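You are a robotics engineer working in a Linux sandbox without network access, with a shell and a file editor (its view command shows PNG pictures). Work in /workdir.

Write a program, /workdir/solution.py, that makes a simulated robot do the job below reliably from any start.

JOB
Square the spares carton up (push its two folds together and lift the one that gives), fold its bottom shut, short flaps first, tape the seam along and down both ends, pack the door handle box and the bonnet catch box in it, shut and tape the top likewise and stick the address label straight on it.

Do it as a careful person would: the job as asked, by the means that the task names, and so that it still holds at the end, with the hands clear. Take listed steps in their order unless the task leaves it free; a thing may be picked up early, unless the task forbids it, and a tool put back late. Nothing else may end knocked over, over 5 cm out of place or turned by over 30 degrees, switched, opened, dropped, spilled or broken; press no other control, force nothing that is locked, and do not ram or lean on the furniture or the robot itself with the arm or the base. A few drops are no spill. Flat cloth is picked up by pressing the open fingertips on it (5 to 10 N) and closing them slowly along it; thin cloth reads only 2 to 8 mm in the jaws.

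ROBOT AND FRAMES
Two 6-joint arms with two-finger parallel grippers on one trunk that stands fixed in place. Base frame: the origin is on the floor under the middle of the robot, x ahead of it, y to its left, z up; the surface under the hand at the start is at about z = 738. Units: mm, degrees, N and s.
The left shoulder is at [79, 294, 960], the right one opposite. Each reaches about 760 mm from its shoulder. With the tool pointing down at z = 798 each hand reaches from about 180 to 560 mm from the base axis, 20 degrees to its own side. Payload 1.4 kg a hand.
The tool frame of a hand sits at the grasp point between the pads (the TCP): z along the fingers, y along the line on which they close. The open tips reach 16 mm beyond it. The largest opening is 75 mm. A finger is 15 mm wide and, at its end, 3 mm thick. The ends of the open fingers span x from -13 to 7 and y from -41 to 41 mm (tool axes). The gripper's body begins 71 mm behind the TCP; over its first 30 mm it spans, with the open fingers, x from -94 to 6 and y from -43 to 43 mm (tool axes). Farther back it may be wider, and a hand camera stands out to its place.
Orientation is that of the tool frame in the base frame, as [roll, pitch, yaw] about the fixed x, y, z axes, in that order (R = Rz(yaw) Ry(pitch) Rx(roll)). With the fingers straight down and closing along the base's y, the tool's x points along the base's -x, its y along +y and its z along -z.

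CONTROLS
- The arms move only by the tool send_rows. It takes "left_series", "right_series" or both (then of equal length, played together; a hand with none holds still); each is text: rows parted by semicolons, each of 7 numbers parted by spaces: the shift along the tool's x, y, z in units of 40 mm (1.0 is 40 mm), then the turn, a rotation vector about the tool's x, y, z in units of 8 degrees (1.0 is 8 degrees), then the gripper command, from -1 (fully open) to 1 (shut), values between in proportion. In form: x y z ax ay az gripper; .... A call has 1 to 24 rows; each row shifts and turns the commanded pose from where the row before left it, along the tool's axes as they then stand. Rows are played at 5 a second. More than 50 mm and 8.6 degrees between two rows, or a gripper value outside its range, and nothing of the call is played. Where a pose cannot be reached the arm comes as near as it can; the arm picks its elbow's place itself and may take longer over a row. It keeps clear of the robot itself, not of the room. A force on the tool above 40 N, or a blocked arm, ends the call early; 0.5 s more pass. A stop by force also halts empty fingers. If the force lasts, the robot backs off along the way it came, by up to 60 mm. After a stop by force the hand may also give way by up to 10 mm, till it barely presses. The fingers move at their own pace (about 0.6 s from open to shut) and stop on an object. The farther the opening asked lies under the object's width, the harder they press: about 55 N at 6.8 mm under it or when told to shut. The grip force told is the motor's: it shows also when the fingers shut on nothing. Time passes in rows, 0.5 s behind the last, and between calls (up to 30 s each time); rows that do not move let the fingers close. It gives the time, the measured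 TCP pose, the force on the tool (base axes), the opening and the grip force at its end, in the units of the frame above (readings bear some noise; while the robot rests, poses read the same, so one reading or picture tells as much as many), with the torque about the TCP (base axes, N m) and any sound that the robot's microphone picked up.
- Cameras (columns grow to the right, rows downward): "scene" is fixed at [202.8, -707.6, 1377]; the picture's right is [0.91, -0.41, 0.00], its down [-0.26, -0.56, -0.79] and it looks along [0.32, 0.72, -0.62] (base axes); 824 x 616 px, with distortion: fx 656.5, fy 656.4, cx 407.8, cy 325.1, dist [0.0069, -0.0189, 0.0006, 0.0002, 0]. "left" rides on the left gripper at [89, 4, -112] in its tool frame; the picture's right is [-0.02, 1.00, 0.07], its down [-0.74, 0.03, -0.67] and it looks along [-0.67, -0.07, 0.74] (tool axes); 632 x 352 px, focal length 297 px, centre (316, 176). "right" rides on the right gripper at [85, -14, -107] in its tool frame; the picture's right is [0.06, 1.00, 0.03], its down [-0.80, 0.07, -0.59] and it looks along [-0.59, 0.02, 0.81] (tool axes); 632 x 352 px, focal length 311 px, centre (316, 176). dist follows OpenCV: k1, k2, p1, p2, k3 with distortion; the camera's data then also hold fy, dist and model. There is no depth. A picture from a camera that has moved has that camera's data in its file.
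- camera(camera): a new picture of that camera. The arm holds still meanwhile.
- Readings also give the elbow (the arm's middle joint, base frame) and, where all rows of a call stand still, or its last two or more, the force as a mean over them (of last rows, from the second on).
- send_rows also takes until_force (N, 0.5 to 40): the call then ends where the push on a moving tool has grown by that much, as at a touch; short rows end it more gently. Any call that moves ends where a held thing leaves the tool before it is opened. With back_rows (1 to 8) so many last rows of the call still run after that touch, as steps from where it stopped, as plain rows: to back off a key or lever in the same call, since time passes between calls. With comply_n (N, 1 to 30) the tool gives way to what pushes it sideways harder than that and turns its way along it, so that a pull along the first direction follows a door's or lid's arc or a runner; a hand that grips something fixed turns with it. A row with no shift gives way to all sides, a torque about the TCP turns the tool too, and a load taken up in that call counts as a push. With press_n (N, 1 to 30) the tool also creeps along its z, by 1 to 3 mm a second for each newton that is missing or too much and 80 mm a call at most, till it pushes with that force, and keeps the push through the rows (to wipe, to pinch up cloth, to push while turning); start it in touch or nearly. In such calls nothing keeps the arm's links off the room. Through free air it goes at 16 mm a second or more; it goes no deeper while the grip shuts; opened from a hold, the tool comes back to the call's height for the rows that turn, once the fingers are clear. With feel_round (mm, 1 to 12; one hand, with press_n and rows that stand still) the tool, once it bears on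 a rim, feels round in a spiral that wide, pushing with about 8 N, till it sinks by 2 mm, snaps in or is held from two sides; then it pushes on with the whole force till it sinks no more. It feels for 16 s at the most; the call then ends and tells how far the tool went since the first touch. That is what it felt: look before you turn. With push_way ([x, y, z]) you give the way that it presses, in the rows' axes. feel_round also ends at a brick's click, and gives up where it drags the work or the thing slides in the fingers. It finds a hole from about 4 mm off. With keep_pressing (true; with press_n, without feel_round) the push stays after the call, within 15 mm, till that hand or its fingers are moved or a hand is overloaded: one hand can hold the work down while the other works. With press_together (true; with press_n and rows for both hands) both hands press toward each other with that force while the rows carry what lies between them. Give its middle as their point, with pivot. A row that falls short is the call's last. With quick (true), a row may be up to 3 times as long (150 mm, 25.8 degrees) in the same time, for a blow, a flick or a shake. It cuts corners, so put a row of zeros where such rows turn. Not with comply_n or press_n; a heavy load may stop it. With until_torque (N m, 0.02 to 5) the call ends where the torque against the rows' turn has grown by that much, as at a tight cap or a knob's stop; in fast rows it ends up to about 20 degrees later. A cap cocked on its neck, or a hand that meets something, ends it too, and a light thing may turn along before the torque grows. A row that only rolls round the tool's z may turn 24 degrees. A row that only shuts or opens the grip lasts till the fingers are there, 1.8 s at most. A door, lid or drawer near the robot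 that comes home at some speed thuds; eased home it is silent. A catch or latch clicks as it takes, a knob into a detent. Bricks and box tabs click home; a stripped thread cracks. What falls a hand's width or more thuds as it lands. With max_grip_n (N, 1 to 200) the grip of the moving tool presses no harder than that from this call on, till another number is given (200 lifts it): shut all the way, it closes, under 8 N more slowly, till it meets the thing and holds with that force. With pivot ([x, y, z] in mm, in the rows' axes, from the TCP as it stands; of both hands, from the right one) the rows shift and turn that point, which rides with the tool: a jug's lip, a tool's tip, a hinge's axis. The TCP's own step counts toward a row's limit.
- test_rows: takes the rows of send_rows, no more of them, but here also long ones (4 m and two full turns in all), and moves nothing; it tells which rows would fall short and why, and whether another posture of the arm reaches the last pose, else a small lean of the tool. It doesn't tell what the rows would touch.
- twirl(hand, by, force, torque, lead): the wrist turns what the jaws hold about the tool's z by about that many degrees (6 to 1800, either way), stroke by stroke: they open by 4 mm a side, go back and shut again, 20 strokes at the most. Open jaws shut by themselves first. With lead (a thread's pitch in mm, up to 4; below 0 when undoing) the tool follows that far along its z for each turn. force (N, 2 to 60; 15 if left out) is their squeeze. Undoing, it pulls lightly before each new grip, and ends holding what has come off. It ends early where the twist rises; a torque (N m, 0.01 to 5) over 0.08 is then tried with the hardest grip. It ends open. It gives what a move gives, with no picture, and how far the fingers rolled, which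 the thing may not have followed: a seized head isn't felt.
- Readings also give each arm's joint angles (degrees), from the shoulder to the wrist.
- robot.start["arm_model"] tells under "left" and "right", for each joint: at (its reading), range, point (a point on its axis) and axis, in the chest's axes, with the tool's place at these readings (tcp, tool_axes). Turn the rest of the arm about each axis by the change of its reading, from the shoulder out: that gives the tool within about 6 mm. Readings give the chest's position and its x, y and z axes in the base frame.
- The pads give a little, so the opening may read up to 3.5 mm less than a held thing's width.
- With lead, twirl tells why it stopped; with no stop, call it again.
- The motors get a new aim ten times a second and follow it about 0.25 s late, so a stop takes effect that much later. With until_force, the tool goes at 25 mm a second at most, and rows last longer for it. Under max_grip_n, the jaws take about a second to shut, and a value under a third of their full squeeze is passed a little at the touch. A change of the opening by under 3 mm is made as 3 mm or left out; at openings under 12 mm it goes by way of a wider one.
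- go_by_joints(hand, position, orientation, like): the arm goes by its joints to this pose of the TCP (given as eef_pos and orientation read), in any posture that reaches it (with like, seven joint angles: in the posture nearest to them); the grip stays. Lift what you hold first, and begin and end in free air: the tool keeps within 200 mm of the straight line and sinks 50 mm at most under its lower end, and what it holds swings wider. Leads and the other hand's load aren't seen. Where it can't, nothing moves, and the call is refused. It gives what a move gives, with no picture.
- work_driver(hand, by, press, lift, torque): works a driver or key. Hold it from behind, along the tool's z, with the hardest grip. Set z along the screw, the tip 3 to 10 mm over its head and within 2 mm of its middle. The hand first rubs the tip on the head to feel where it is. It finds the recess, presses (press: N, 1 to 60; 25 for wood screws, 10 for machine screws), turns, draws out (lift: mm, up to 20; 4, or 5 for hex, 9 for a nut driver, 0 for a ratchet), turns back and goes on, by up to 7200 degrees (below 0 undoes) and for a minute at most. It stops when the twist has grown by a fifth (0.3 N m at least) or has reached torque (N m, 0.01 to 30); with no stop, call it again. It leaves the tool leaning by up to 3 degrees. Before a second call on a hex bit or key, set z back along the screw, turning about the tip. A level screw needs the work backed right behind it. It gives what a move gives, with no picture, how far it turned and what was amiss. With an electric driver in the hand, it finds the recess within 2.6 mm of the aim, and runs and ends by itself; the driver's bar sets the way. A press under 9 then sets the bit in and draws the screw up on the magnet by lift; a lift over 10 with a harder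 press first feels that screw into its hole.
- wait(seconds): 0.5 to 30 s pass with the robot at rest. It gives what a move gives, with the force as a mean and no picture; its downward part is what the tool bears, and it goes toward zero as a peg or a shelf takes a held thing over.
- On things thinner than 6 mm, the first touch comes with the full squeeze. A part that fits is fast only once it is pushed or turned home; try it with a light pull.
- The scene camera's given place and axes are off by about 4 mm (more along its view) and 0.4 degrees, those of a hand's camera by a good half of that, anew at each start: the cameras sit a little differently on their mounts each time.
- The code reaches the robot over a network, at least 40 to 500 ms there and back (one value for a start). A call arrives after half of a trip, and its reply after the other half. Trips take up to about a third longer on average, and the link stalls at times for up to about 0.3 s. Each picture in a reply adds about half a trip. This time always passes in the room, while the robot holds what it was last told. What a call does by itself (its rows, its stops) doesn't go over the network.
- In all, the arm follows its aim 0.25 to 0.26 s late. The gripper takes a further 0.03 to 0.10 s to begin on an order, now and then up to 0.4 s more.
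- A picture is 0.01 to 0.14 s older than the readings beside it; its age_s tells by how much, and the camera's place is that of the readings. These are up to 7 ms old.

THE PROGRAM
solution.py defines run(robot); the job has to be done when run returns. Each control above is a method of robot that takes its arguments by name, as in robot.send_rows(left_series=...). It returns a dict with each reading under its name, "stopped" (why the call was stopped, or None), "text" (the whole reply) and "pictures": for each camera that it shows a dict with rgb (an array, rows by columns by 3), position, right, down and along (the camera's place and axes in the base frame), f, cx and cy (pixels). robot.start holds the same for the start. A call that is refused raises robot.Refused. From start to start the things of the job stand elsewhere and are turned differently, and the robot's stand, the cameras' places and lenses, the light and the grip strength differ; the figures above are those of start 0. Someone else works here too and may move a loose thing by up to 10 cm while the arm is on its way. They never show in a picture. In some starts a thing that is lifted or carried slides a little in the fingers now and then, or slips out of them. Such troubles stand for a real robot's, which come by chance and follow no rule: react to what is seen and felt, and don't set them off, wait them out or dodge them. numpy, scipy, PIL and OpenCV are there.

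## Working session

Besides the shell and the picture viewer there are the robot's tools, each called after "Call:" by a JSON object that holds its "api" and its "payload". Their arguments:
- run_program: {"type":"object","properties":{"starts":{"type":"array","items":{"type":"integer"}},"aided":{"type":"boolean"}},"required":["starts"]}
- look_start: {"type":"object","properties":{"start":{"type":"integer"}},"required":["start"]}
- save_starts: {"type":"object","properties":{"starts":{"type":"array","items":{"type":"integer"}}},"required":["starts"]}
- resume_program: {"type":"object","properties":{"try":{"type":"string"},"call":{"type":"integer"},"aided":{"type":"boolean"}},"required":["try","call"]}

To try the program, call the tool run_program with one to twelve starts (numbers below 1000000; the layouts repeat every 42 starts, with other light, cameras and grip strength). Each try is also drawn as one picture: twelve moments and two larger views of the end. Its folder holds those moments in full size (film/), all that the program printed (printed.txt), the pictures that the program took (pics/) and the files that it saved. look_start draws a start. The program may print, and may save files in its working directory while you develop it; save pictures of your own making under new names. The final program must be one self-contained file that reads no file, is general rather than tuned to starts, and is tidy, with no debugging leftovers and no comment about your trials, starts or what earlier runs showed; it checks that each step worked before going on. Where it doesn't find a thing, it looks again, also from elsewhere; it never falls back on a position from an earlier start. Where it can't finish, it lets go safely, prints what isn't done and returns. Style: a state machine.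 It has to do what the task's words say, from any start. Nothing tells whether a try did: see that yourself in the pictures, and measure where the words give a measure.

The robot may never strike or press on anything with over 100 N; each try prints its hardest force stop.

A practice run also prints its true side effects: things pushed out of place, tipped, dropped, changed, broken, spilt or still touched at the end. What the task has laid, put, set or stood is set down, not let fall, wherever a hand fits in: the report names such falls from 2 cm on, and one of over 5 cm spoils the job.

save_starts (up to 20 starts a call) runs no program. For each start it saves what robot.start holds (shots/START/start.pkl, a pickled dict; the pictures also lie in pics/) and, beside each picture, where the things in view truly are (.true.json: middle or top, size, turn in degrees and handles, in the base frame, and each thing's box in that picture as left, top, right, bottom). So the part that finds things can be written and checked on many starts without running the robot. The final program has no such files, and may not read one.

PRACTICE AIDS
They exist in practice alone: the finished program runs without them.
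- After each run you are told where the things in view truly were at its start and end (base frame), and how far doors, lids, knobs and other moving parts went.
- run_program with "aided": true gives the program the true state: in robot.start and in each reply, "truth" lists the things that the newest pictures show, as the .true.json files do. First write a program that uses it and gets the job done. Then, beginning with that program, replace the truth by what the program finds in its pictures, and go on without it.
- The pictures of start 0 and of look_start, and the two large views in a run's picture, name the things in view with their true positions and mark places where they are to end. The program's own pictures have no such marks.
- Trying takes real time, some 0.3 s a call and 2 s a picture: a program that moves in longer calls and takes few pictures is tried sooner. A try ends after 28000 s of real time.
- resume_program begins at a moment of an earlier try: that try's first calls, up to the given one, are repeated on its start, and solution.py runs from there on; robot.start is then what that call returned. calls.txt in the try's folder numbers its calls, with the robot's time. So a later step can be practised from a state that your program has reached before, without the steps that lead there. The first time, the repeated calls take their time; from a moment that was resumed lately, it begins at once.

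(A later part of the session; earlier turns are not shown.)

```bash
cd /workdir && cat src/job.py | sed -n 1,520p
```

```text
# ---------------------------------------------------------------- looking and handling

HOME = {"left": vec(-50, -5, 95, 80, 0, 0), "right": vec(36, -18, 108, 80, 0, 0)}
REST = {"left": vec(-35, -38, 108, 85, 0, 0), "right": vec(-5, -38, 108, 85, 0, 0)}
FOLDED = vec(0, -55, 112, 85, 0, 0)
UNSEEN_ROOM = [block(np.eye(4), (0, -1500, 0), (1500, 1500, 855)),
               block(level(158, 321, 0, -38), (0, 0, 0), (1500, 900, 2500)),
               block(np.eye(4), (520, -1500, 0), (1500, 1500, 1040)),
               block(np.eye(4), (290, -1500, 0), (1500, -400, 1040))]
SURVEY = {"left": [(330, 170), (560, 100), (420, -130)],
          "right": [(300, 250), (560, 100), (420, -130), (450, -560), (190, -520)]}
# Where the carton best stands (x, y, yaws) for each piece of work, and the ground that it then takes.
STANDS = {"short": (378, -70, (-83, -77, -89)), "long": (385, -70, (-41, -48, -34)),
          "tape": (412, -100, (-43,)), "turn": (400, -85, (-55, -63, -47))}
GROUND = dict.fromkeys(STANDS, ((-122, -92, 0), (122, 92, 100))) | {"turn": ((-118, -170, 0), (118, 135, 100))}


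def spread_out(postures, count):
    """Picks postures that differ most, in the order of a short round trip."""
    scaled = postures / postures.std(0)
    distance = np.linalg.norm(scaled[:, None] - scaled, axis=-1)
    picked = [0]
    while len(picked) < count:
        picked.append(distance[picked].min(0).argmax())
    trip = [picked.pop()]
    while picked:
        trip.append(min(picked, key=lambda i: np.linalg.norm(postures[i] - postures[trip[-1]])))
        picked.remove(trip[-1])
    return postures[trip]


def patch(low, high):
    """Points that cover a rectangle just above the bench."""
    return np.mgrid[low[0]:high[0]:9j, low[1]:high[1]:7j, 20:21].reshape(3, -1).T


def room_for(points, frames, blocks):
    """For each frame, how far the points, given in that frame, stay from the blocks."""
    return gaps_to_blocks((apply(frames, points), 0), blocks).min(-1)


def effort(start, goals):
    """A measure, in mm, of the way from a pose on the bench to each of some others."""
    turn = np.degrees(np.arccos(np.clip(goals[..., :3, 0] @ start[:3, 0], -1, 1)))
    return np.linalg.norm(goals[..., :3, 3] - start[:3, 3], axis=-1) + 2 * turn


def first_good(choices, merit, enough):
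    """The first choice whose merit is enough, or else the best one."""
    merits = []
    for choice in choices:
        merits.append(merit(choice))
        if merits[-1] >= enough:
            break
    return choices[np.argmax(merits)]


def nearer_hand(thing):
    return min(HANDS, key=lambda hand: np.linalg.norm(BASE[hand] - thing.middle))


def from_above(frames, grips):
    """For each frame and grip, the poses over the grip and at it."""
    at = frames[..., None, :, :] @ grips
    return np.stack([pose(65 * Z) @ at, at], -3)


class Worker:
    """Knows where the things are, and handles them."""

    def __init__(self, robot):
        self.rig = Rig(robot)
        self.eyes, self.arms = Eyes(self.rig), self.rig.arms
        self.carton, self.gun, self.feeder = Carton(), Gun(), Feeder()
        self.boxes = [SmallBox("door handle box", "red", 128.0, (.346, .276), 1),
                      SmallBox("bonnet catch box", "blue", 84.0, (.611, .447), -1)]
        self.bench = self.leaflet = None
        self.waiting, self.packed, self.stands = list(self.boxes), [], {}

    def things(self, *but):
        """The things that stand on the bench."""
        away = [*but, *self.packed, *[arm.thing for arm in self.arms.values()]]
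        return [thing for thing in (self.carton, self.gun, self.feeder, self.leaflet, *self.boxes)
                if thing not in away]

    def blocks(self, *but):
        return [part for thing in self.things(*but) for part in thing.blocks()]

    def room(self, *but):
        return self.bench.blocks() + self.blocks(*but) if self.leaflet else UNSEEN_ROOM

    def rest(self, hand):
        self.rig.travel(hand, link_frames(hand, REST[hand])[-1], self.room())

    def travel(self, hand, goal):
        """If the hand finds no free way, first the other hand and then this one go to rest."""
        for mover in (other_hand(hand), hand):
            with suppress(NoRoom):
                return self.rig.travel(hand, goal, self.room())
            if not self.arms[mover].busy:
                with suppress(NoRoom):
                    self.rest(mover)
        return self.rig.travel(hand, goal, self.room())

    def plan(self, hand, make, options, but=(), **demands):
        """The best of a hand's ways; the things named in but may be touched."""
        return make(*self.rig.choose(hand, make, options, self.room(*but), **demands))

    def best_room(self, hand, make, options, blocks, opening=0):
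        """The most room that any of a hand's ways has."""
        ways = np.array([poses_of(make(*option)) for option in itertools.product(*options)])
        return self.rig.rate(hand, ways, blocks, opening).max()

    def plan_both(self, make, options, cost, thing=None, hands=HANDS):
        """The best ways of the hands at the carton or another thing."""
        ways, other = {}, None
        for hand in hands:
            ways[hand] = self.plan(hand, partial(make, hand), options, [thing or self.carton],
                                   cost=partial(cost, hand), other=other)
            other = arm_balls(hand, joints_for(hand, poses_of(ways[hand]))[0], 0)
        return ways

    def begin(self, ways, **openings):
        self.rig.jaws(**dict.fromkeys(ways, 0) | openings)
        for hand in set(HANDS) - set(ways):
            if not self.arms[hand].busy:
                self.rest(hand)
        for hand, way in ways.items():
            self.travel(hand, way[0])
        for hand, way in ways.items():
            if apart(self.arms[hand].aim, poses_of(way)[0])[0] > 1:
                self.rig.travel(hand, way[0], self.room())

    def along(self, ways, first, last, step=8):
        self.rig.follow(step, 5, **{hand: way[first:last] for hand, way in ways.items()})

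    def look_over(self, thing, hands, attempt=0):
        views = []
        for hand in hands:
            toward = unit((BASE[hand] - thing.middle) * (1, 1, 0))
            place = (thing.middle + Z * (330 + 25 * attempt)
                     + rot(Z, 55 * attempt * (-1) ** attempt) @ toward * thing.stand_off)
            try:
                views += self.eyes.look_at(hand, thing.middle, place, self.room(),
                                           thing.frame[:3, 0] * (thing is self.gun))
            except NoRoom:
                continue
        return views + (self.eyes.look("scene") if thing is self.carton or attempt else [])

    def find_in(self, views, thing, reach=170):
        alike = [other for other in self.things(thing)
                 if other is self.gun or other is self.feeder and not isinstance(thing, Carton)]
        return thing.follow([view.without(alike) for view in views], self.bench, reach,
                            self.bench.beyond() + [part for other in alike for part in other.blocks()])

    def locate(self, thing, hands=HANDS):
        """Looks where a thing is now; if it is not seen, it looks again from elsewhere."""
        for attempt, reach in enumerate((170, 250, 500, 700)):
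            views = self.look_over(thing, hands, attempt)
            if views and self.find_in(views, thing, reach):
                return views
        raise Trouble(f"the {thing.name} was not found")

    def locate_either_way(self):
        """Looks for the carton when it is not known whether it lies or stands."""
        views = self.look_over(self.carton, HANDS)
        guesses = [copy.copy(self.carton), copy.copy(self.carton)]
        guesses[1].lying = not self.carton.lying or self.carton.skew < 20
        found = [guess for guess in guesses if self.find_in(views, guess, 250)]
        if not found:
            return self.locate(self.carton)
        vars(self.carton).update(vars(max(found, key=lambda guess: guess.support(views)[0])))
        return views

    def pick(self, hand, thing, grip, views):
        """Takes a thing that the views have just shown, after a last look from above it."""
        rig, seen_at = self.rig, thing.frame
        self.begin({hand: [shifted(seen_at @ grip, 65 * Z)]}, **{hand: min(thing.girth + 26, 75)})
        rig.settle(hand)
        last = self.eyes.look(hand)
        if not self.find_in(last, thing) or effort(seen_at, thing.frame) > 25:
            raise Trouble(f"the {thing.name} is no longer where it was")
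        self.find_in(views + last, thing)
        rig.go(10, **{hand: thing.frame @ grip})
        rig.settle(hand)
        for _ in range(2):
            rig.jaws(thing.squeeze, **{hand: 0})
        self.arms[hand].take(thing, grip)
        if self.arms[hand].holds:
            rig.go(8, **{hand: shifted(thing.frame @ grip, thing.lift * Z)})
        if not self.arms[hand].holds:
            raise Trouble(f"the {thing.name} is not in the jaws as it should be")

    def put_down(self, hand, goal):
        rig, arm = self.rig, self.arms[hand]
        thing, at = arm.thing, goal @ arm.grip
        if arm.aim[2, 3] > at[2, 3] + 30:
            self.travel(hand, shifted(at, 60 * Z))
        rig.go(10, **{hand: shifted(at, 15 * Z)})
        rig.settle(hand)
        rig.go(5, **{hand: (at, -Z * thing.weight)})
        thing.put(goal)
        arm.take(None)
        arm.push = NO_PUSH
        rig.jaws(**{hand: min(thing.girth + 20, 75)})
        rig.go(12, **{hand: shifted(at, 65 * Z)})

    def grip_room(self, hand, thing, frames, grips):
        """The room that each grip has on the thing in each frame."""
        return self.rig.rate(hand, from_above(frames, grips), self.room(thing), min(thing.girth + 26, 75))

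    def carry(self, thing, hands, grips, goals, views):
        """Carries a thing to the first of the goals that a hand can take it to, if there is one."""
        choices = []
        for hand in hands if len(goals) else ():
            here = self.grip_room(hand, thing, thing.frame, grips)
            usable = grips[here > min(6, max(here.max() - 1, -1))]
            if len(usable):
                rooms = np.minimum(self.grip_room(hand, thing, np.array(goals), usable), 10)
                choices += [(first, hand, usable[rooms[first].argmax()])
                            for first in np.flatnonzero(rooms.max(1) > 2)[:1]]
        if choices:
            first, hand, grip = min(choices)
            self.pick(hand, thing, grip, views)
            self.put_down(hand, goals[first])
        return bool(choices)

    def drag(self, thing, tracks, press):
        """Draws a thing by fingertips that press on it, each along its track."""
        ways = self.plan_both(lambda hand, *option: dragging_way(hand, tracks[hand], press, *option),
                              DRAGGING, lambda hand, pitch, roll: abs(pitch - 10) / 4 + abs(roll) / 9,
                              thing, tracks)
        self.begin(ways)
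        self.along(ways, 1, -2)
        self.rig.steer({hand: way[-3] for hand, way in ways.items()}, NO_PUSH)
        self.along(ways, -2, None)

    def draw_nearer(self, box, grips):
        """Draws a box by a fingertip on its top to where it can be gripped."""
        outline = patch(-box.size / 2, box.size / 2)
        span = range(-240, 241, 20)
        goals = self.bench.places(box.x + vec(*span), box.y + vec(*span), [box.yaw])
        goals = goals[room_for(outline, goals, self.bench.beyond()) > 10]
        gripped = np.max([self.grip_room(hand, box, goals, grips).max(1) for hand in HANDS], 0) > 14
        for goal in sorted(goals[gripped], key=partial(effort, box.frame)):
            gaps = room_for(outline, np.linspace(box.frame, goal, 12), self.blocks(box))
            ends = [apply(frame, Z * (box.size[2] + 2)) for frame in (box.frame, goal)]
            for hand in HANDS if gaps.min() >= min(8, gaps[0] - 2) else ():
                with suppress(NoRoom):
                    self.drag(box, {hand: ends}, 3)
                    return box.put(goal)
        raise NoRoom(f"the {box.name} is out of reach")

    def park(self, box, zones, packer):
        """Puts a box outside some zones, if it can be where the hand that is to pack it can take it."""
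        outline = patch(-box.size / 2, box.size / 2)
        with_fingers = patch(-box.size / 2 - 20 * Y, box.size / 2 + 20 * Y)
        grips = box_grips(box, (0, 15, 30, 45))
        goals = self.bench.places(range(200, 620, 20), range(-200, 420, 20), range(0, 360, 20))
        goals = goals[room_for(outline, goals, zones + self.bench.beyond()) > 8]
        goals = goals[room_for(with_fingers, goals, self.blocks(box)) > 8]
        handy = self.grip_room(packer, box, goals, box_grips(box)).max(1) > 12
        for _ in range(4):
            views = self.locate(box, [nearer_hand(box)])
            if self.carry(box, HANDS, grips, goals[np.argsort(effort(box.frame, goals) - 1000 * handy)], views):
                return
            self.draw_nearer(box, grips)
        raise Trouble(f"the {box.name} could not be moved")

    def stand_for(self, work, movable=()):
        """Where the carton is to stand for some work; it keeps to the right of things yet to be moved."""
        def room(frame):
            inside = apply(inv(self.bench.frame), frame[:3, 3])[0] - 88
            ground = 9 + min(inside, room_for(patch(*GROUND[work]), frame, self.blocks(self.carton, *movable)))
            return ground if ground < -5 else min(ground, *[
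                self.best_room(*move, self.room(self.carton, *movable))
                for lower in (0, 90) for move in moves_of(work, Carton.standing(frame, lower))])

        x, y, yaws = STANDS[work]
        liked = self.bench.at(x, y - 60 * bool(movable), yaws[0])
        frames = sorted(self.bench.places(range(x - 15, x + 61, 15), range(y - 120, y + 21, 20), yaws),
                        key=partial(effort, liked))
        if apart(liked, self.carton.frame)[0] < 45 and min(yaws) - 3 < self.carton.yaw < max(yaws) + 3:
            frames.insert(0, self.carton.frame)
        return first_good(frames, room, 9)

    def room_to_slide(self, goal):
        return min(self.best_room(hand, partial(sliding_way, self.carton, goal, hand), CLAMPING,
                                  self.room(self.carton)) for hand in HANDS)

    def slide(self, goal):
        """Slides the standing carton between the fingertips, and looks where it has got to."""
        carton = self.carton
        for _ in range(4):
            if effort(carton.frame, goal) < 20:
                return
            stop = first_good([blend(carton.frame, goal, part) for part in (1, .5, .3)], self.room_to_slide, 5)
            ways = self.plan_both(partial(sliding_way, carton, stop), CLAMPING,
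                                  lambda hand, side, tilt, lean: abs(abs(lean) - 25) / 3)
            self.begin(ways)
            self.along(ways, 1, 4)
            self.rig.steer({hand: way[3] for hand, way in ways.items()}, stop[:3, 0])
            carton.put(stop)
            self.along(ways, 4, None)
            self.locate(carton)
        if effort(carton.frame, goal) > 35:
            raise Trouble("the carton does not slide where it should")

    def crease(self):
        """Folds the long flaps in, one after the other."""
        def make(hand, *option):
            hinge = self.carton.hinge(sides[hand])
            return [station for folder in HANDS for station in creasing_way(hinge, hand != folder, *option)]

        sides = {"left": "back", "right": "front"}
        ways = self.plan_both(make, CREASING, lambda hand, side, lean: 0.6 * abs(lean))
        half = len(ways["left"]) // 2
        self.begin(ways)
        for side, first in zip(sides.values(), (0, half)):
            self.along(ways, first, first + CREASED, 6)
            self.rig.wait(10)
            setattr(self.carton, side, 50.0)
            self.along(ways, first + CREASED, first + half, 12)

    def shift_gun(self, goals, views):
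        """Turns the gun, just off the bench, to the nearest of some poses."""
        gun, outline = self.gun, patch((-154, -63), (154, 62))
        others = self.blocks(gun)
        least = min(10, room_for(outline, gun.frame, others) - 5)
        goals = [goal for goal in sorted(goals, key=partial(effort, gun.frame))[:200] if all(
            room_for(outline, blend(gun.frame, goal, t), others) > least for t in np.linspace(0, .9, 8))]
        grips = np.array([gun_grip(*grip) for grip in ((-1, 24), (1, 15), (1, 30), (-1, 5), (1, 0), (1, 42))])
        if not self.carry(gun, ["right"], grips, goals, views):
            raise Trouble("there is no room to turn the tape gun")

    def lay_gun_ready(self, views, zones):
        """Lays the gun clear of the work and of some zones, where it can be taken up for taping."""
        zones = zones + [block(frame, (-200, -170, 0), (200, 135, 100)) for frame in self.stands.values()]
        goals = self.bench.places(range(240, 520, 20), range(-700, -340, 20), range(-30, 100, 5))
        goals = goals[room_for(patch((-100, -63), (154, 62)), goals, zones + self.bench.beyond()) > 0]
        self.shift_gun(goals[self.grip_room("right", self.gun, goals, TAPING_GRIP[None])[:, 0] > 12], views)

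    def back_off(self):
        """Eases all pushes, draws the hands clear and sets down what they still hold."""
        rig = self.rig
        for hand, arm in self.arms.items():
            if arm.thing and not arm.holds:
                below = arm.place @ inv(arm.grip)
                arm.thing.put(self.bench.at(*below[:2, 3], heading(below[:3, 0])))
                arm.take(None)
            with suppress(Trouble):
                rig.swing(hand, [arm.read_joints + arm.offsets])
                if not arm.thing and arm.width > arm.opening + 1:
                    rig.jaws(**{hand: min(arm.width + 15, 75)})
            ways = np.array([[shifted(arm.aim, 70 * unit(up * Z - back * arm.aim[:3, 2]))]
                             for up, back in ((0, 1), (1, 1), (1, 0))])
            room = rig.rate(hand, ways, self.room(), arm.width, arm.held,
                            self.arms[other_hand(hand)].balls())
            with suppress(Trouble):
                rig.go(10, **{hand: ways[room.argmax(), 0]})
            rig.realign(hand)
        for hand, arm in self.arms.items():
            if arm.thing:
                self.put_down(hand, arm.thing.frame)


def box_grips(box, pitches=(6, 0, 12)):
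    return np.array([box_grip(box, side, pitch) for pitch in pitches for side in EITHER])


# ---------------------------------------------------------------- the job

STEPS = ("square the carton", "fold the bottom", "tape the bottom", "pack the door handle box",
         "pack the bonnet catch box", "fold the top", "tape the top", "stick the label on straight",
         "put the tape gun back")
GO_BACK = {"stand_up": "fold_short", "tape": "take_gun", "check_tape": "take_gun", "check_pack": "pack",
           "arrange": "pack", "peel": "make_way", "label": "check_label", "check_label": "make_way"}


class Job(Worker):
    """The state machine: each state does a step, checks it, and names the next state."""

    def __init__(self, robot):
        super().__init__(robot)
        self.views, self.features = [], []
        self.gun_place = self.label_hold = None
        self.visits, self.done, self.failed = Counter(), set(), None

    @property
    def end(self):
        return "top" if self.packed else "bottom"

    def come_home(self):
        for hand, arm in self.arms.items():
            drawn_in = FOLDED if hand == "left" and arm.joints[0] > 0 else HOME[hand]
            arm.opening = 0
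            self.rig.swing(hand, [np.r_[yaw, drawn_in[1:]] for yaw in (arm.joints[0], HOME[hand][0])]
                           + [HOME[hand]])
        return "survey"

    def look_around(self):
        """Takes pictures of the bench from many postures of each arm."""
        def keep(views):
            self.views += views
            self.features += [features_of(view) for view in views]

        rig, eyes, random = self.rig, self.eyes, self.eyes.random
        keep(eyes.look(*CAMERAS))
        for hand in HANDS[::-1]:
            marked = [vec(500, -200, 820)]
            for view, (rays, _) in zip(self.views, self.features):
                rays = rays @ view.place[:3, :3].T
                marked += list(view.place[:3, 3] + rays * (820 - view.place[2, 3]) / rays[:, 2:])
            middle = np.median([p for p in marked if 250 < p[0] < 950 and -750 < p[1] < 300], 0)
            middle = 0.7 * middle + 0.3 * vec(400, -80, 740)
            places = random.uniform((50, -500, 980), (500, 300, 1280), (15000, 3))
            places = places[np.abs(np.linalg.norm(places - middle, axis=1) - 510) < 210]
            targets = middle + random.uniform(-70, 70, places.shape)
            for q in spread_out(eyes.viewpoints(hand, targets, places, UNSEEN_ROOM)[0], 18):
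                with suppress(NoRoom):
                    rig.travel(hand, link_frames(hand, q)[-1], UNSEEN_ROOM)
                    keep(eyes.look(hand))
            for x, y in SURVEY[hand]:
                target = vec(x, y, 760)
                place = target + 370 * Z + 150 * unit(BASE[hand] - target) * (x > 200)
                with suppress(NoRoom):
                    keep(eyes.look_at(hand, target, place, UNSEEN_ROOM))
            rig.travel(hand, link_frames(hand, HOME[hand])[-1], UNSEEN_ROOM)

    def survey(self):
        """Calibrates the arms and finds the bench and all that is on it."""
        def find(thing, views, **steps):
            thing.search(views, 700, taken)
            if self.bench:
                thing.put(self.bench.at(thing.x, thing.y, thing.yaw))
            thing.refine(thing.clearest(views, 16), x=7, y=7, yaw=4, **steps)
            if thing.likeness(thing.clearest(views, 3)) < thing.sure:
                raise Trouble(f"the {thing.name} was not found")

        self.look_around()
        spots = self.eyes.calibrate(self.views, self.features)
        views, taken, self.bench = self.views[-47:], [], None
        find(self.carton, views, z=6)
        self.bench = Bench(views, self.carton.z)
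        taken += self.bench.beyond()
        for thing in (self.gun, self.feeder):
            find(thing, views, z=6)
            taken += thing.blocks()
        self.bench.level_with([self.carton, self.gun, self.feeder])
        views = [view.without([self.gun, self.feeder]) for view in views]
        for box in self.boxes:
            find(box, views, length=8)
        self.leaflet, self.gun_place = Leaflet(spots, self.bench), self.gun.frame
        self.views, self.features = [], []
        return "lay_out"

    def squares_at(self, frame, margin, movable):
        """Whether the flat carton can be squared and stood up from a pose."""
        carton, room = copy.copy(self.carton), self.room(self.carton, *movable)
        carton.put(frame)
        tube = copy.copy(carton)
        tube.open_to(85)
        steps = [(hand, partial(squaring_way, carton, hand), SQUARING) for hand in HANDS]
        steps.append(("left", partial(standing_way, tube, self.stands["short"]), STANDING))
        return room_for(patch((-205, -60), (205, 60)), frame, self.bench.beyond()) > 10 and all(
            self.best_room(*step, room, 20) > margin for step in steps)

    def path_to_square(self, movable, margin):
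        """The poses by which the flat carton comes to where it can be squared, if there are any."""
        start, fixed = self.carton.frame, self.blocks(self.carton, *movable)
        if self.squares_at(start, margin - 9, movable):
            return [start]
        goals = self.bench.places(range(380, 500, 20), range(-330, -80, 30), range(-110, -79, 10))
        for goal, bow in itertools.product(sorted(goals, key=partial(effort, start)), (0, 40, 80)):
            aside = -bow * self.bench.frame[:3, 0]
            path = [shifted(blend(start, goal, t), aside * min(1, 5 * t, 5 - 5 * t))
                    for t in np.linspace(0, 1, 16)]
            gaps = room_for(patch((-182, -127), (182, 127)), np.array(path), fixed)
            if gaps.min() >= min(10, gaps[0] - 3) and self.squares_at(goal, margin, movable):
                return path
        return None

    def lay_out(self):
        """Clears the work place and draws the flat carton to where both hands reach."""
        carton = self.carton
        self.stands = self.stands or {work: self.stand_for(work, [*self.boxes, self.gun]) for work in STANDS}
        for margin, movable in itertools.product((18, 10), (self.boxes, [*self.boxes, self.gun])):
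            if path := self.path_to_square(movable, margin):
                break
        else:
            raise Trouble("there is no room to square the carton")
        zones = [block(frame, (-182, -127, 0), (182, 127, 100)) for frame in path[1:]]
        if self.gun in movable:
            self.lay_gun_ready(self.locate(self.gun, ["right"]),
                               zones + [block(path[-1], (0, -110, 0), (315, 110, 100))])
        zones += [block(path[-1], (-240, -30, 0), (240, 30, 100))]
        zones += [block(frame, *GROUND[work]) for work, frame in self.stands.items()]
        for box in sorted(self.boxes, key=lambda box: box.x):
            if room_for(patch(-box.size / 2, box.size / 2), box.frame, zones) < 0:
                self.park(box, zones, "left")
        self.locate(carton)
        if effort(path[0], carton.frame) > 20:
            return "lay_out"
        if len(path) == 1:
            return "square"
        path = [frame for frame in path if apart(frame, path[0])[1] < 55]
        spread = rot(Z, -heading(path[len(path) // 2][:3, 0])) @ Y * 95
        self.drag(carton, {hand: [apply(frame, 13 * Z - OUTWARD[hand] * spread) for frame in path]
                           for hand in HANDS}, 4)
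        carton.put(path[-1])
        self.locate(carton)
        return "lay_out"

    def square(self):
        """Pushes the folds together, lifts the one that gives and folds it well past square."""
        carton = self.carton
        ways = self.plan_both(
            partial(squaring_way, carton), SQUARING, lambda hand, side, tilt, twist:
```

```bash
cd /workdir && cat src/job.py | sed -n 520,906p
```

```text
            partial(squaring_way, carton), SQUARING, lambda hand, side, tilt, twist:
            abs(tilt - (48 if hand == "left" else 39)) + abs(twist + 15 * OUTWARD[hand]) / 5)
        self.begin(ways, right=10)
        self.along(ways, 1, 3)
        self.along(ways, 3, 5, 4)
        self.along(ways, 5, 9)
        if self.arms["right"].place[2, 3] < carton.z + 55:
            self.along(ways, 1, 2)
            raise Trouble("the fold did not give")
        self.along(ways, 9, OVERFOLDED)
        self.rig.wait(10)
        self.along(ways, OVERFOLDED, None, 10)
        carton.open_to(85.0)
        self.locate(carton)
        if carton.skew < 72:
            raise Trouble("the carton did not stay square")
        self.done.add("square the carton")
        return "stand_up"

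    def stand_up(self):
        """Stands the lying carton up, with the end that faces the robot uppermost."""
        carton, rig, goal = self.carton, self.rig, self.stand_for("short")
        ways = {"left": self.plan("left", partial(standing_way, carton, goal), STANDING, [carton],
                                  cost=lambda side, lean, turn: (abs(lean + 35) + turn) / 3, opening=40)}
        self.begin(ways, left=60)
        self.along(ways, 1, 2, 12)
        self.arms["left"].opening = 20
        self.along(ways, 2, 3)
        rig.jaws(left=0)
        if not 1 < self.arms["left"].width < 9:
            raise Trouble("the flap is not in the jaws")
        self.along(ways, 3, -1, 12)
        carton.lying = False
        carton.put(goal)
        rig.jaws(left=45)
        self.along(ways, -1, None, 12)
        self.locate_either_way()
        if carton.lying:
            raise Trouble("the carton does not stand")
        return "pack" if carton.lower else "fold_short"

    def fold_short(self):
        """Holds the tube square by its short flaps, and folds them in so far that they stay down."""
        carton, rig = self.carton, self.rig
        self.slide(self.stand_for("short"))
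        carton.skew = 90.0
        ways = self.plan_both(lambda hand, *option: folding_way(carton.hinge(hand), *option), FOLDING,
                              lambda hand, side, tilt, lean: tilt + abs(lean) / 3)
        self.begin(ways, left=60, right=60)
        self.along(ways, 1, 3)
        rig.jaws(left=0, right=0)
        for hand in sorted(HANDS, key=lambda side: getattr(carton, side) < 15):
            rig.jaws(**{hand: FOLDING_OPENING})
            rig.follow(6, 5, **{hand: ways[hand][3:8]})
        self.along(ways, 8, 12)
        rig.wait(14)
        self.along(ways, 12, None, 10)
        carton.left = carton.right = 85.0
        self.locate(carton)
        if min(carton.left, carton.right) < 66:
            raise Trouble("the short flaps do not stay down")
        return "fold_long"

    def fold_long(self):
        """Folds the long flaps in over the short ones."""
        carton, rig = self.carton, self.rig
        self.slide(self.stand_for("long"))
        if carton.back < 28:
            hinge = carton.hinge("back")
            ways = {"left": self.plan("left", partial(tucking_way, hinge), TUCKING, [carton]),
                    "right": self.plan("right", partial(pinning_way, hinge), PINNING, [carton])}
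            self.begin(ways, left=40, right=75)
            self.along(ways, 1, 2, 12)
            rig.jaws(left=0)
            rig.go(8, right=ways["right"][2])
            rig.follow(8, 4, left=ways["left"][2:5])
            rig.wait(10)
            rig.go(left=ways["left"][5])
            rig.jaws(left=40)
            rig.go(12, left=ways["left"][6], right=ways["right"][0])
            carton.back = 35.0
            self.locate(carton)
        self.crease()
        self.locate(carton)
        if min(carton.back, carton.front) < 42:
            raise Trouble("the long flaps do not stay down")
        self.done.add(f"fold the {self.end}")
        return "take_gun"

    def take_gun(self):
        """Places the carton for taping and takes the gun up, which may have to be turned first."""
        gun, grips = self.gun, TAPING_GRIP[None]
        self.slide(self.stand_for("tape"))
        views = self.locate(gun, ["right"])
        if self.grip_room("right", gun, gun.frame, grips) > 4:
            self.pick("right", gun, TAPING_GRIP, views)
            return "tape"
        self.lay_gun_ready(views, [])
        return "take_gun"

    def sight_roller(self):
        """Looks how the gun now sits in the jaws."""
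        arm = self.arms["right"]
        held, arm.held = HeldGun(arm.place, arm.grip), ()
        seen = held.sight(*self.eyes.look("left"))
        arm.take(self.gun, held.grip if seen else arm.grip)
        if not seen or abs(held.slid) > 25 or abs(held.swung) > 9:
            raise Trouble("the tape gun has shifted in the jaws")

    def tape(self):
        """Holds the flaps shut and tapes up the far end, along the seam and down the near end."""
        carton, rig, gun_hand = self.carton, self.rig, self.arms["right"]

        def stations(path):
            return taping_way(carton.top, gun_hand.grip, path)

        self.locate(carton, ["left"])
        shut = {"left": self.plan("left", partial(shutting_way, carton.top), SHUTTING, [carton], opening=70)}
        self.begin(shut, left=70)
        rig.go(12, right=shifted(gun_hand.aim, 40 * Z))
        self.travel("right", stations(TAPE_APPROACH)[0])
        rig.settle("right")
        self.sight_roller()
        self.along(shut, 1, 5)
        if self.arms["left"].lag[2] < -20:
            raise Trouble("the flaps do not shut")
        ajar, carton.back, carton.front = carton.back, 90.0, 90.0
        rig.track("right", stations(TAPE_APPROACH[1:]))
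        rig.sounds = ""
        rig.track("right", stations(TAPE_UP))
        if "rip" not in rig.sounds:
            carton.back = carton.front = ajar
            raise Trouble("the tape did not take")
        self.along(shut, 5, None, 12)
        self.rest("left")
        rig.track("right", stations(TAPE_ALONG))
        press = {"left": self.plan("left", partial(pressing_way, carton.top, (15, 15), 15), PRESSING,
                                   [carton], cost=lambda bearing, tilt, roll: tilt / 3, ample=30,
                                   other=gun_hand.sweeps(stations(TAPE_DOWN[::4] + TAPE_CUT)))}
        self.begin(press)
        self.along(press, 1, None)
        rig.track("right", stations(TAPE_DOWN + TAPE_CUT))
        rig.follow(10, 4, right=stations(TAPE_LEAVE))
        rig.follow(12, left=press["left"][::-1])
        with suppress(NoRoom):
            self.rest("left")
        self.put_down("right", self.gun.frame)
        return "check_tape"

    def check_tape(self):
        """Looks at the seam and at both ends; where tape is missing, it is taped again."""
        carton = self.carton
        self.rig.jaws(left=75, right=75)
        views = self.locate(carton)
        for aside, (hand, end) in itertools.product((-100, -40, -160), OUTWARD.items()):
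            if np.isnan(carton.tape_contrast(views)[1 + end]).any():
                target, place = apply(carton.top, [(109 * end, 0, -40), (295 * end, aside, 115)])
                with suppress(NoRoom):
                    views += self.eyes.look_at(hand, target, place, self.room())
        bare = max(np.count_nonzero(contrast < 0.07) for contrast in carton.tape_contrast(views))
        if bare < 2:
            self.done.add(f"tape the {self.end}")
        elif self.visits["check_tape", len(self.packed)] < 3 or min(carton.back, carton.front) < 78:
            raise Trouble("the tape does not cover the seam")
        return "make_way" if self.packed else "turn"

    def turn(self):
        """Turns the carton over on to its taped bottom."""
        carton = self.carton
        self.slide(self.stand_for("turn"))
        ways = self.plan_both(partial(turning_way, carton), CLAMPING,
                              lambda hand, side, tilt, lean: abs(abs(lean) - 30) / 2)
        self.begin(ways)
        self.along(ways, 1, 8)
        self.along(ways, 8, None)
        carton.put(carton.frame @ pose(30 * Y))
        return "check_turn"

    def check_turn(self):
        """Looks which way up the carton has come down."""
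        carton = self.carton
        seam = apply(carton.frame, [[(x, 0, 181) for x in range(-80, 81, 10)]])
        carton.set_flaps(upper=0.0, lower=90)
        views = self.locate_either_way()
        if carton.lying:
            return "stand_up"
        if sum(view.sample(view.shows["tape"], seam).sum() for view in views) < 0:
            return "pack"
        carton.set_flaps(upper=90.0, lower=0)
        self.locate(carton)
        return "turn"

    def free_stands(self, xs, ys, yaws):
        """Those of some places to which the carton can be slid, the nearest first."""
        carton, frames = self.carton, self.bench.places(xs, ys, yaws)
        frames = frames[(room_for(patch((-120, -90), (120, 90)), frames, self.blocks(carton)) > 0)
                        & (room_for(patch((-85, -55), (85, 55)), frames, self.bench.beyond()) > 0)]
        return [frame for frame in sorted(frames, key=partial(effort, carton.frame))
                if self.room_to_slide(frame) > 7]

    @contextmanager
    def carton_at(self, frame):
        """For planning, takes the carton to stand elsewhere."""
        true_frame = self.carton.frame
        self.carton.put(frame)
        yield
        self.carton.put(true_frame)

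    def room_to_pack(self, frame, hand):
        """The room that a hand has to take the next box and pack it, with the carton in a frame."""
        box = self.waiting[0]
        with self.carton_at(frame):
            room = self.grip_room(hand, box, box.frame, box_grips(box)).max()
            if room < 2:
                return room
            return min(room, self.best_room(hand, partial(packing_way, self.carton, box), PACKING,
                                            self.room(self.carton), box.girth) - 5)

    def arrange(self):
        """Slides the carton to where a hand can pack the next box, or else moves the box too."""
        carton = self.carton
        frames = self.free_stands(range(350, 441, 30), range(-230, 11, 40), (-50, -75)) + [carton.frame]
        choice = first_good(list(itertools.product(frames, HANDS)), lambda choice: self.room_to_pack(*choice), 10)
        if self.room_to_pack(*choice) > 5 and effort(carton.frame, choice[0]) > 20:
            self.slide(choice[0])
            return "pack"
        self.slide(min(frames, key=lambda frame: max(frame[1, 3], -215)))
        try:
            self.park(self.waiting[0], [block(carton.frame, (-160, -90, 0), (160, 90, 100))], "right")
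        except NoRoom:
            self.waiting.reverse()
        return "pack"

    def pack(self):
        """Puts the next box into the carton."""
        carton, rig, box = self.carton, self.rig, self.waiting[0]
        views, grips = self.locate(box, [nearer_hand(box)]), box_grips(box)
        if carton.contains(box):
            return "check_pack"
        hand = max(HANDS, key=partial(self.room_to_pack, carton.frame))
        if self.room_to_pack(carton.frame, hand) < 2:
            return "arrange"
        way = self.plan(hand, partial(packing_way, carton, box), PACKING, [carton], opening=box.girth,
                        cost=lambda end, pitch, lean: (pitch + abs(lean)) / 3)
        self.pick(hand, box, first_good(grips, lambda grip: self.grip_room(hand, box, box.frame, grip[None])[0], 7), views)
        self.travel(hand, way[0])
        rig.settle(hand)
        rig.follow(10, 5, **{hand: way[1:]})
        box.put(way[-1] @ inv(self.arms[hand].grip))
        self.arms[hand].take(None)
        rig.jaws(**{hand: self.arms[hand].width + 10})
        rig.follow(12, 5, **{hand: way[::-1]})
        return "check_pack"

    def check_pack(self):
        """Looks whether the box lies in the carton."""
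        carton, box = self.carton, self.waiting[0]
        carton.sure = 0.45
        if not self.find_in(self.locate(carton)[:-1], box) or not carton.contains(box):
            raise Trouble(f"the {box.name} is not seen in the carton")
        self.packed.append(self.waiting.pop(0))
        self.done.add(f"pack the {box.name}")
        return "pack" if self.waiting else "fold_short"

    def label_way(self, side, pitch, slant):
        return (peeling_way(self.feeder, label_grip(side, pitch, slant))
                + labelling_way(self.carton.top, side, slant))

    def make_way(self):
        """Slides the carton to where it lets the left hand come at the label nearly level."""
        def merit(frame):
            with self.carton_at(frame):
                return self.best_room("left", self.label_way, (EITHER, (14, 22), PEELING[2]), self.room())

        self.locate(self.feeder, ["left"])
        frames = self.free_stands((380, 410, 440), range(-230, -100, 40), (-75, -58, -41))
        self.feeder.loaded = False
        self.slide(first_good([self.carton.frame, *frames], merit, 7))
        return "peel"

    def peel(self):
        """Peels the label off the feeder."""
        rig, arm = self.rig, self.arms["left"]
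        rig.jaws(left=0)
        self.rest("right")
        self.locate(self.feeder, ["left"])
        empty = arm.width
        self.label_hold = rig.choose("left", self.label_way, PEELING, self.room(), ample=7,
                                     cost=lambda side, pitch, slant: pitch + abs(slant) / 3)
        way = self.label_way(*self.label_hold)
        self.begin({"left": way}, left=32)
        rig.go(8, left=way[1])
        rig.settle("left")
        rig.follow(4, left=way[2:4])
        rig.jaws(left=0)
        rig.follow(6, left=way[4:8])
        if arm.width < empty + 0.1:
            raise Trouble("the label is not in the jaws")
        arm.held = [(0, 0, 16, 5), (0, 0, 60, 45), (0, 0, 100, 45)]
        return "label"

    def label(self):
        """Lays the label along the seam and presses it on."""
        carton, rig, arm = self.carton, self.rig, self.arms["left"]
        way = self.label_way(*self.label_hold)
        self.travel("left", way[8])
        arm.held = arm.held[:1]
        rig.settle("left")
        rig.follow(5, left=way[9:11])
        for along in (40, 0, -45):
            dab = {"right": self.plan("right", partial(pressing_way, carton.top, (along, 35), 8),
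                                      PRESSING, [carton], other=arm.balls(), ample=20)}
            self.begin(dab)
            self.along(dab, 1, None)
            if along > 0:
                rig.jaws(left=10)
                arm.take(None)
                rig.go(5, left=way[11])
                self.rest("left")
            rig.follow(12, right=dab["right"][::-1])
        return "check_label"

    def check_label(self):
        """Looks whether the label lies straight on its flap."""
        label = Label()
        self.rest("right")
        views = self.locate(self.carton)
        label.put(self.carton.top @ pose(36 * Y))
        aim = label.frame
        label.fit(views)
        if label.likeness(views) < 0.4 or apart(aim, label.frame)[0] > 35:
            raise Trouble("the label is not on the carton")
        if apart(aim, label.frame)[1] < 10:
            self.done.add("stick the label on straight")
        return "clear"

    def clear(self):
        """Puts the gun back as it was found and takes the hands away."""
        views = self.locate(self.gun, ["right"])
        if np.any(np.array(apart(self.gun.frame, self.gun_place)) > (25, 12)):
            self.shift_gun([self.gun_place], views)
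            return "clear"
        self.done.add("put the tape gun back")
        for hand in HANDS:
            self.rest(hand)
        return None

    def recover(self):
        """Gets clear after a trouble, and finds from the carton's state where to go on."""
        self.back_off()
        if not self.leaflet:
            return "survey"
        if self.failed in ("turn", "check_turn"):
            return "check_turn"
        self.locate_either_way()
        if self.carton.lying:
            return "lay_out" if self.carton.skew < 20 else "square" if self.carton.skew < 72 else "stand_up"
        if self.failed == "stand_up" and self.carton.lower:
            return "pack"
        return "label" if self.arms["left"].busy else GO_BACK.get(self.failed, self.failed)

    def give_up(self):
        for move in (self.back_off, *[partial(self.rest, hand) for hand in HANDS]):
            with suppress(Trouble, self.rig.robot.Refused):
                move()

    def run(self):
        state = "come_home"
        while state:
            self.visits[state, len(self.packed)] += 1
            if self.visits[state, len(self.packed)] > (12 if state == "recover" else 7):
                state = "give_up"
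            try:
                state = self.step(state)
            except (Trouble, self.rig.robot.Refused) as trouble:
                print(f"{state}: {trouble}")
                self.failed = self.failed if state == "recover" else state
                state = "recover"
        undone = [step for step in STEPS if step not in self.done]
        print("Not done: " + "; ".join(undone) if undone else "The carton is packed, taped and labelled.")

    def step(self, state):
        return getattr(self, state)()


def run(robot):
    Job(robot).run()
```

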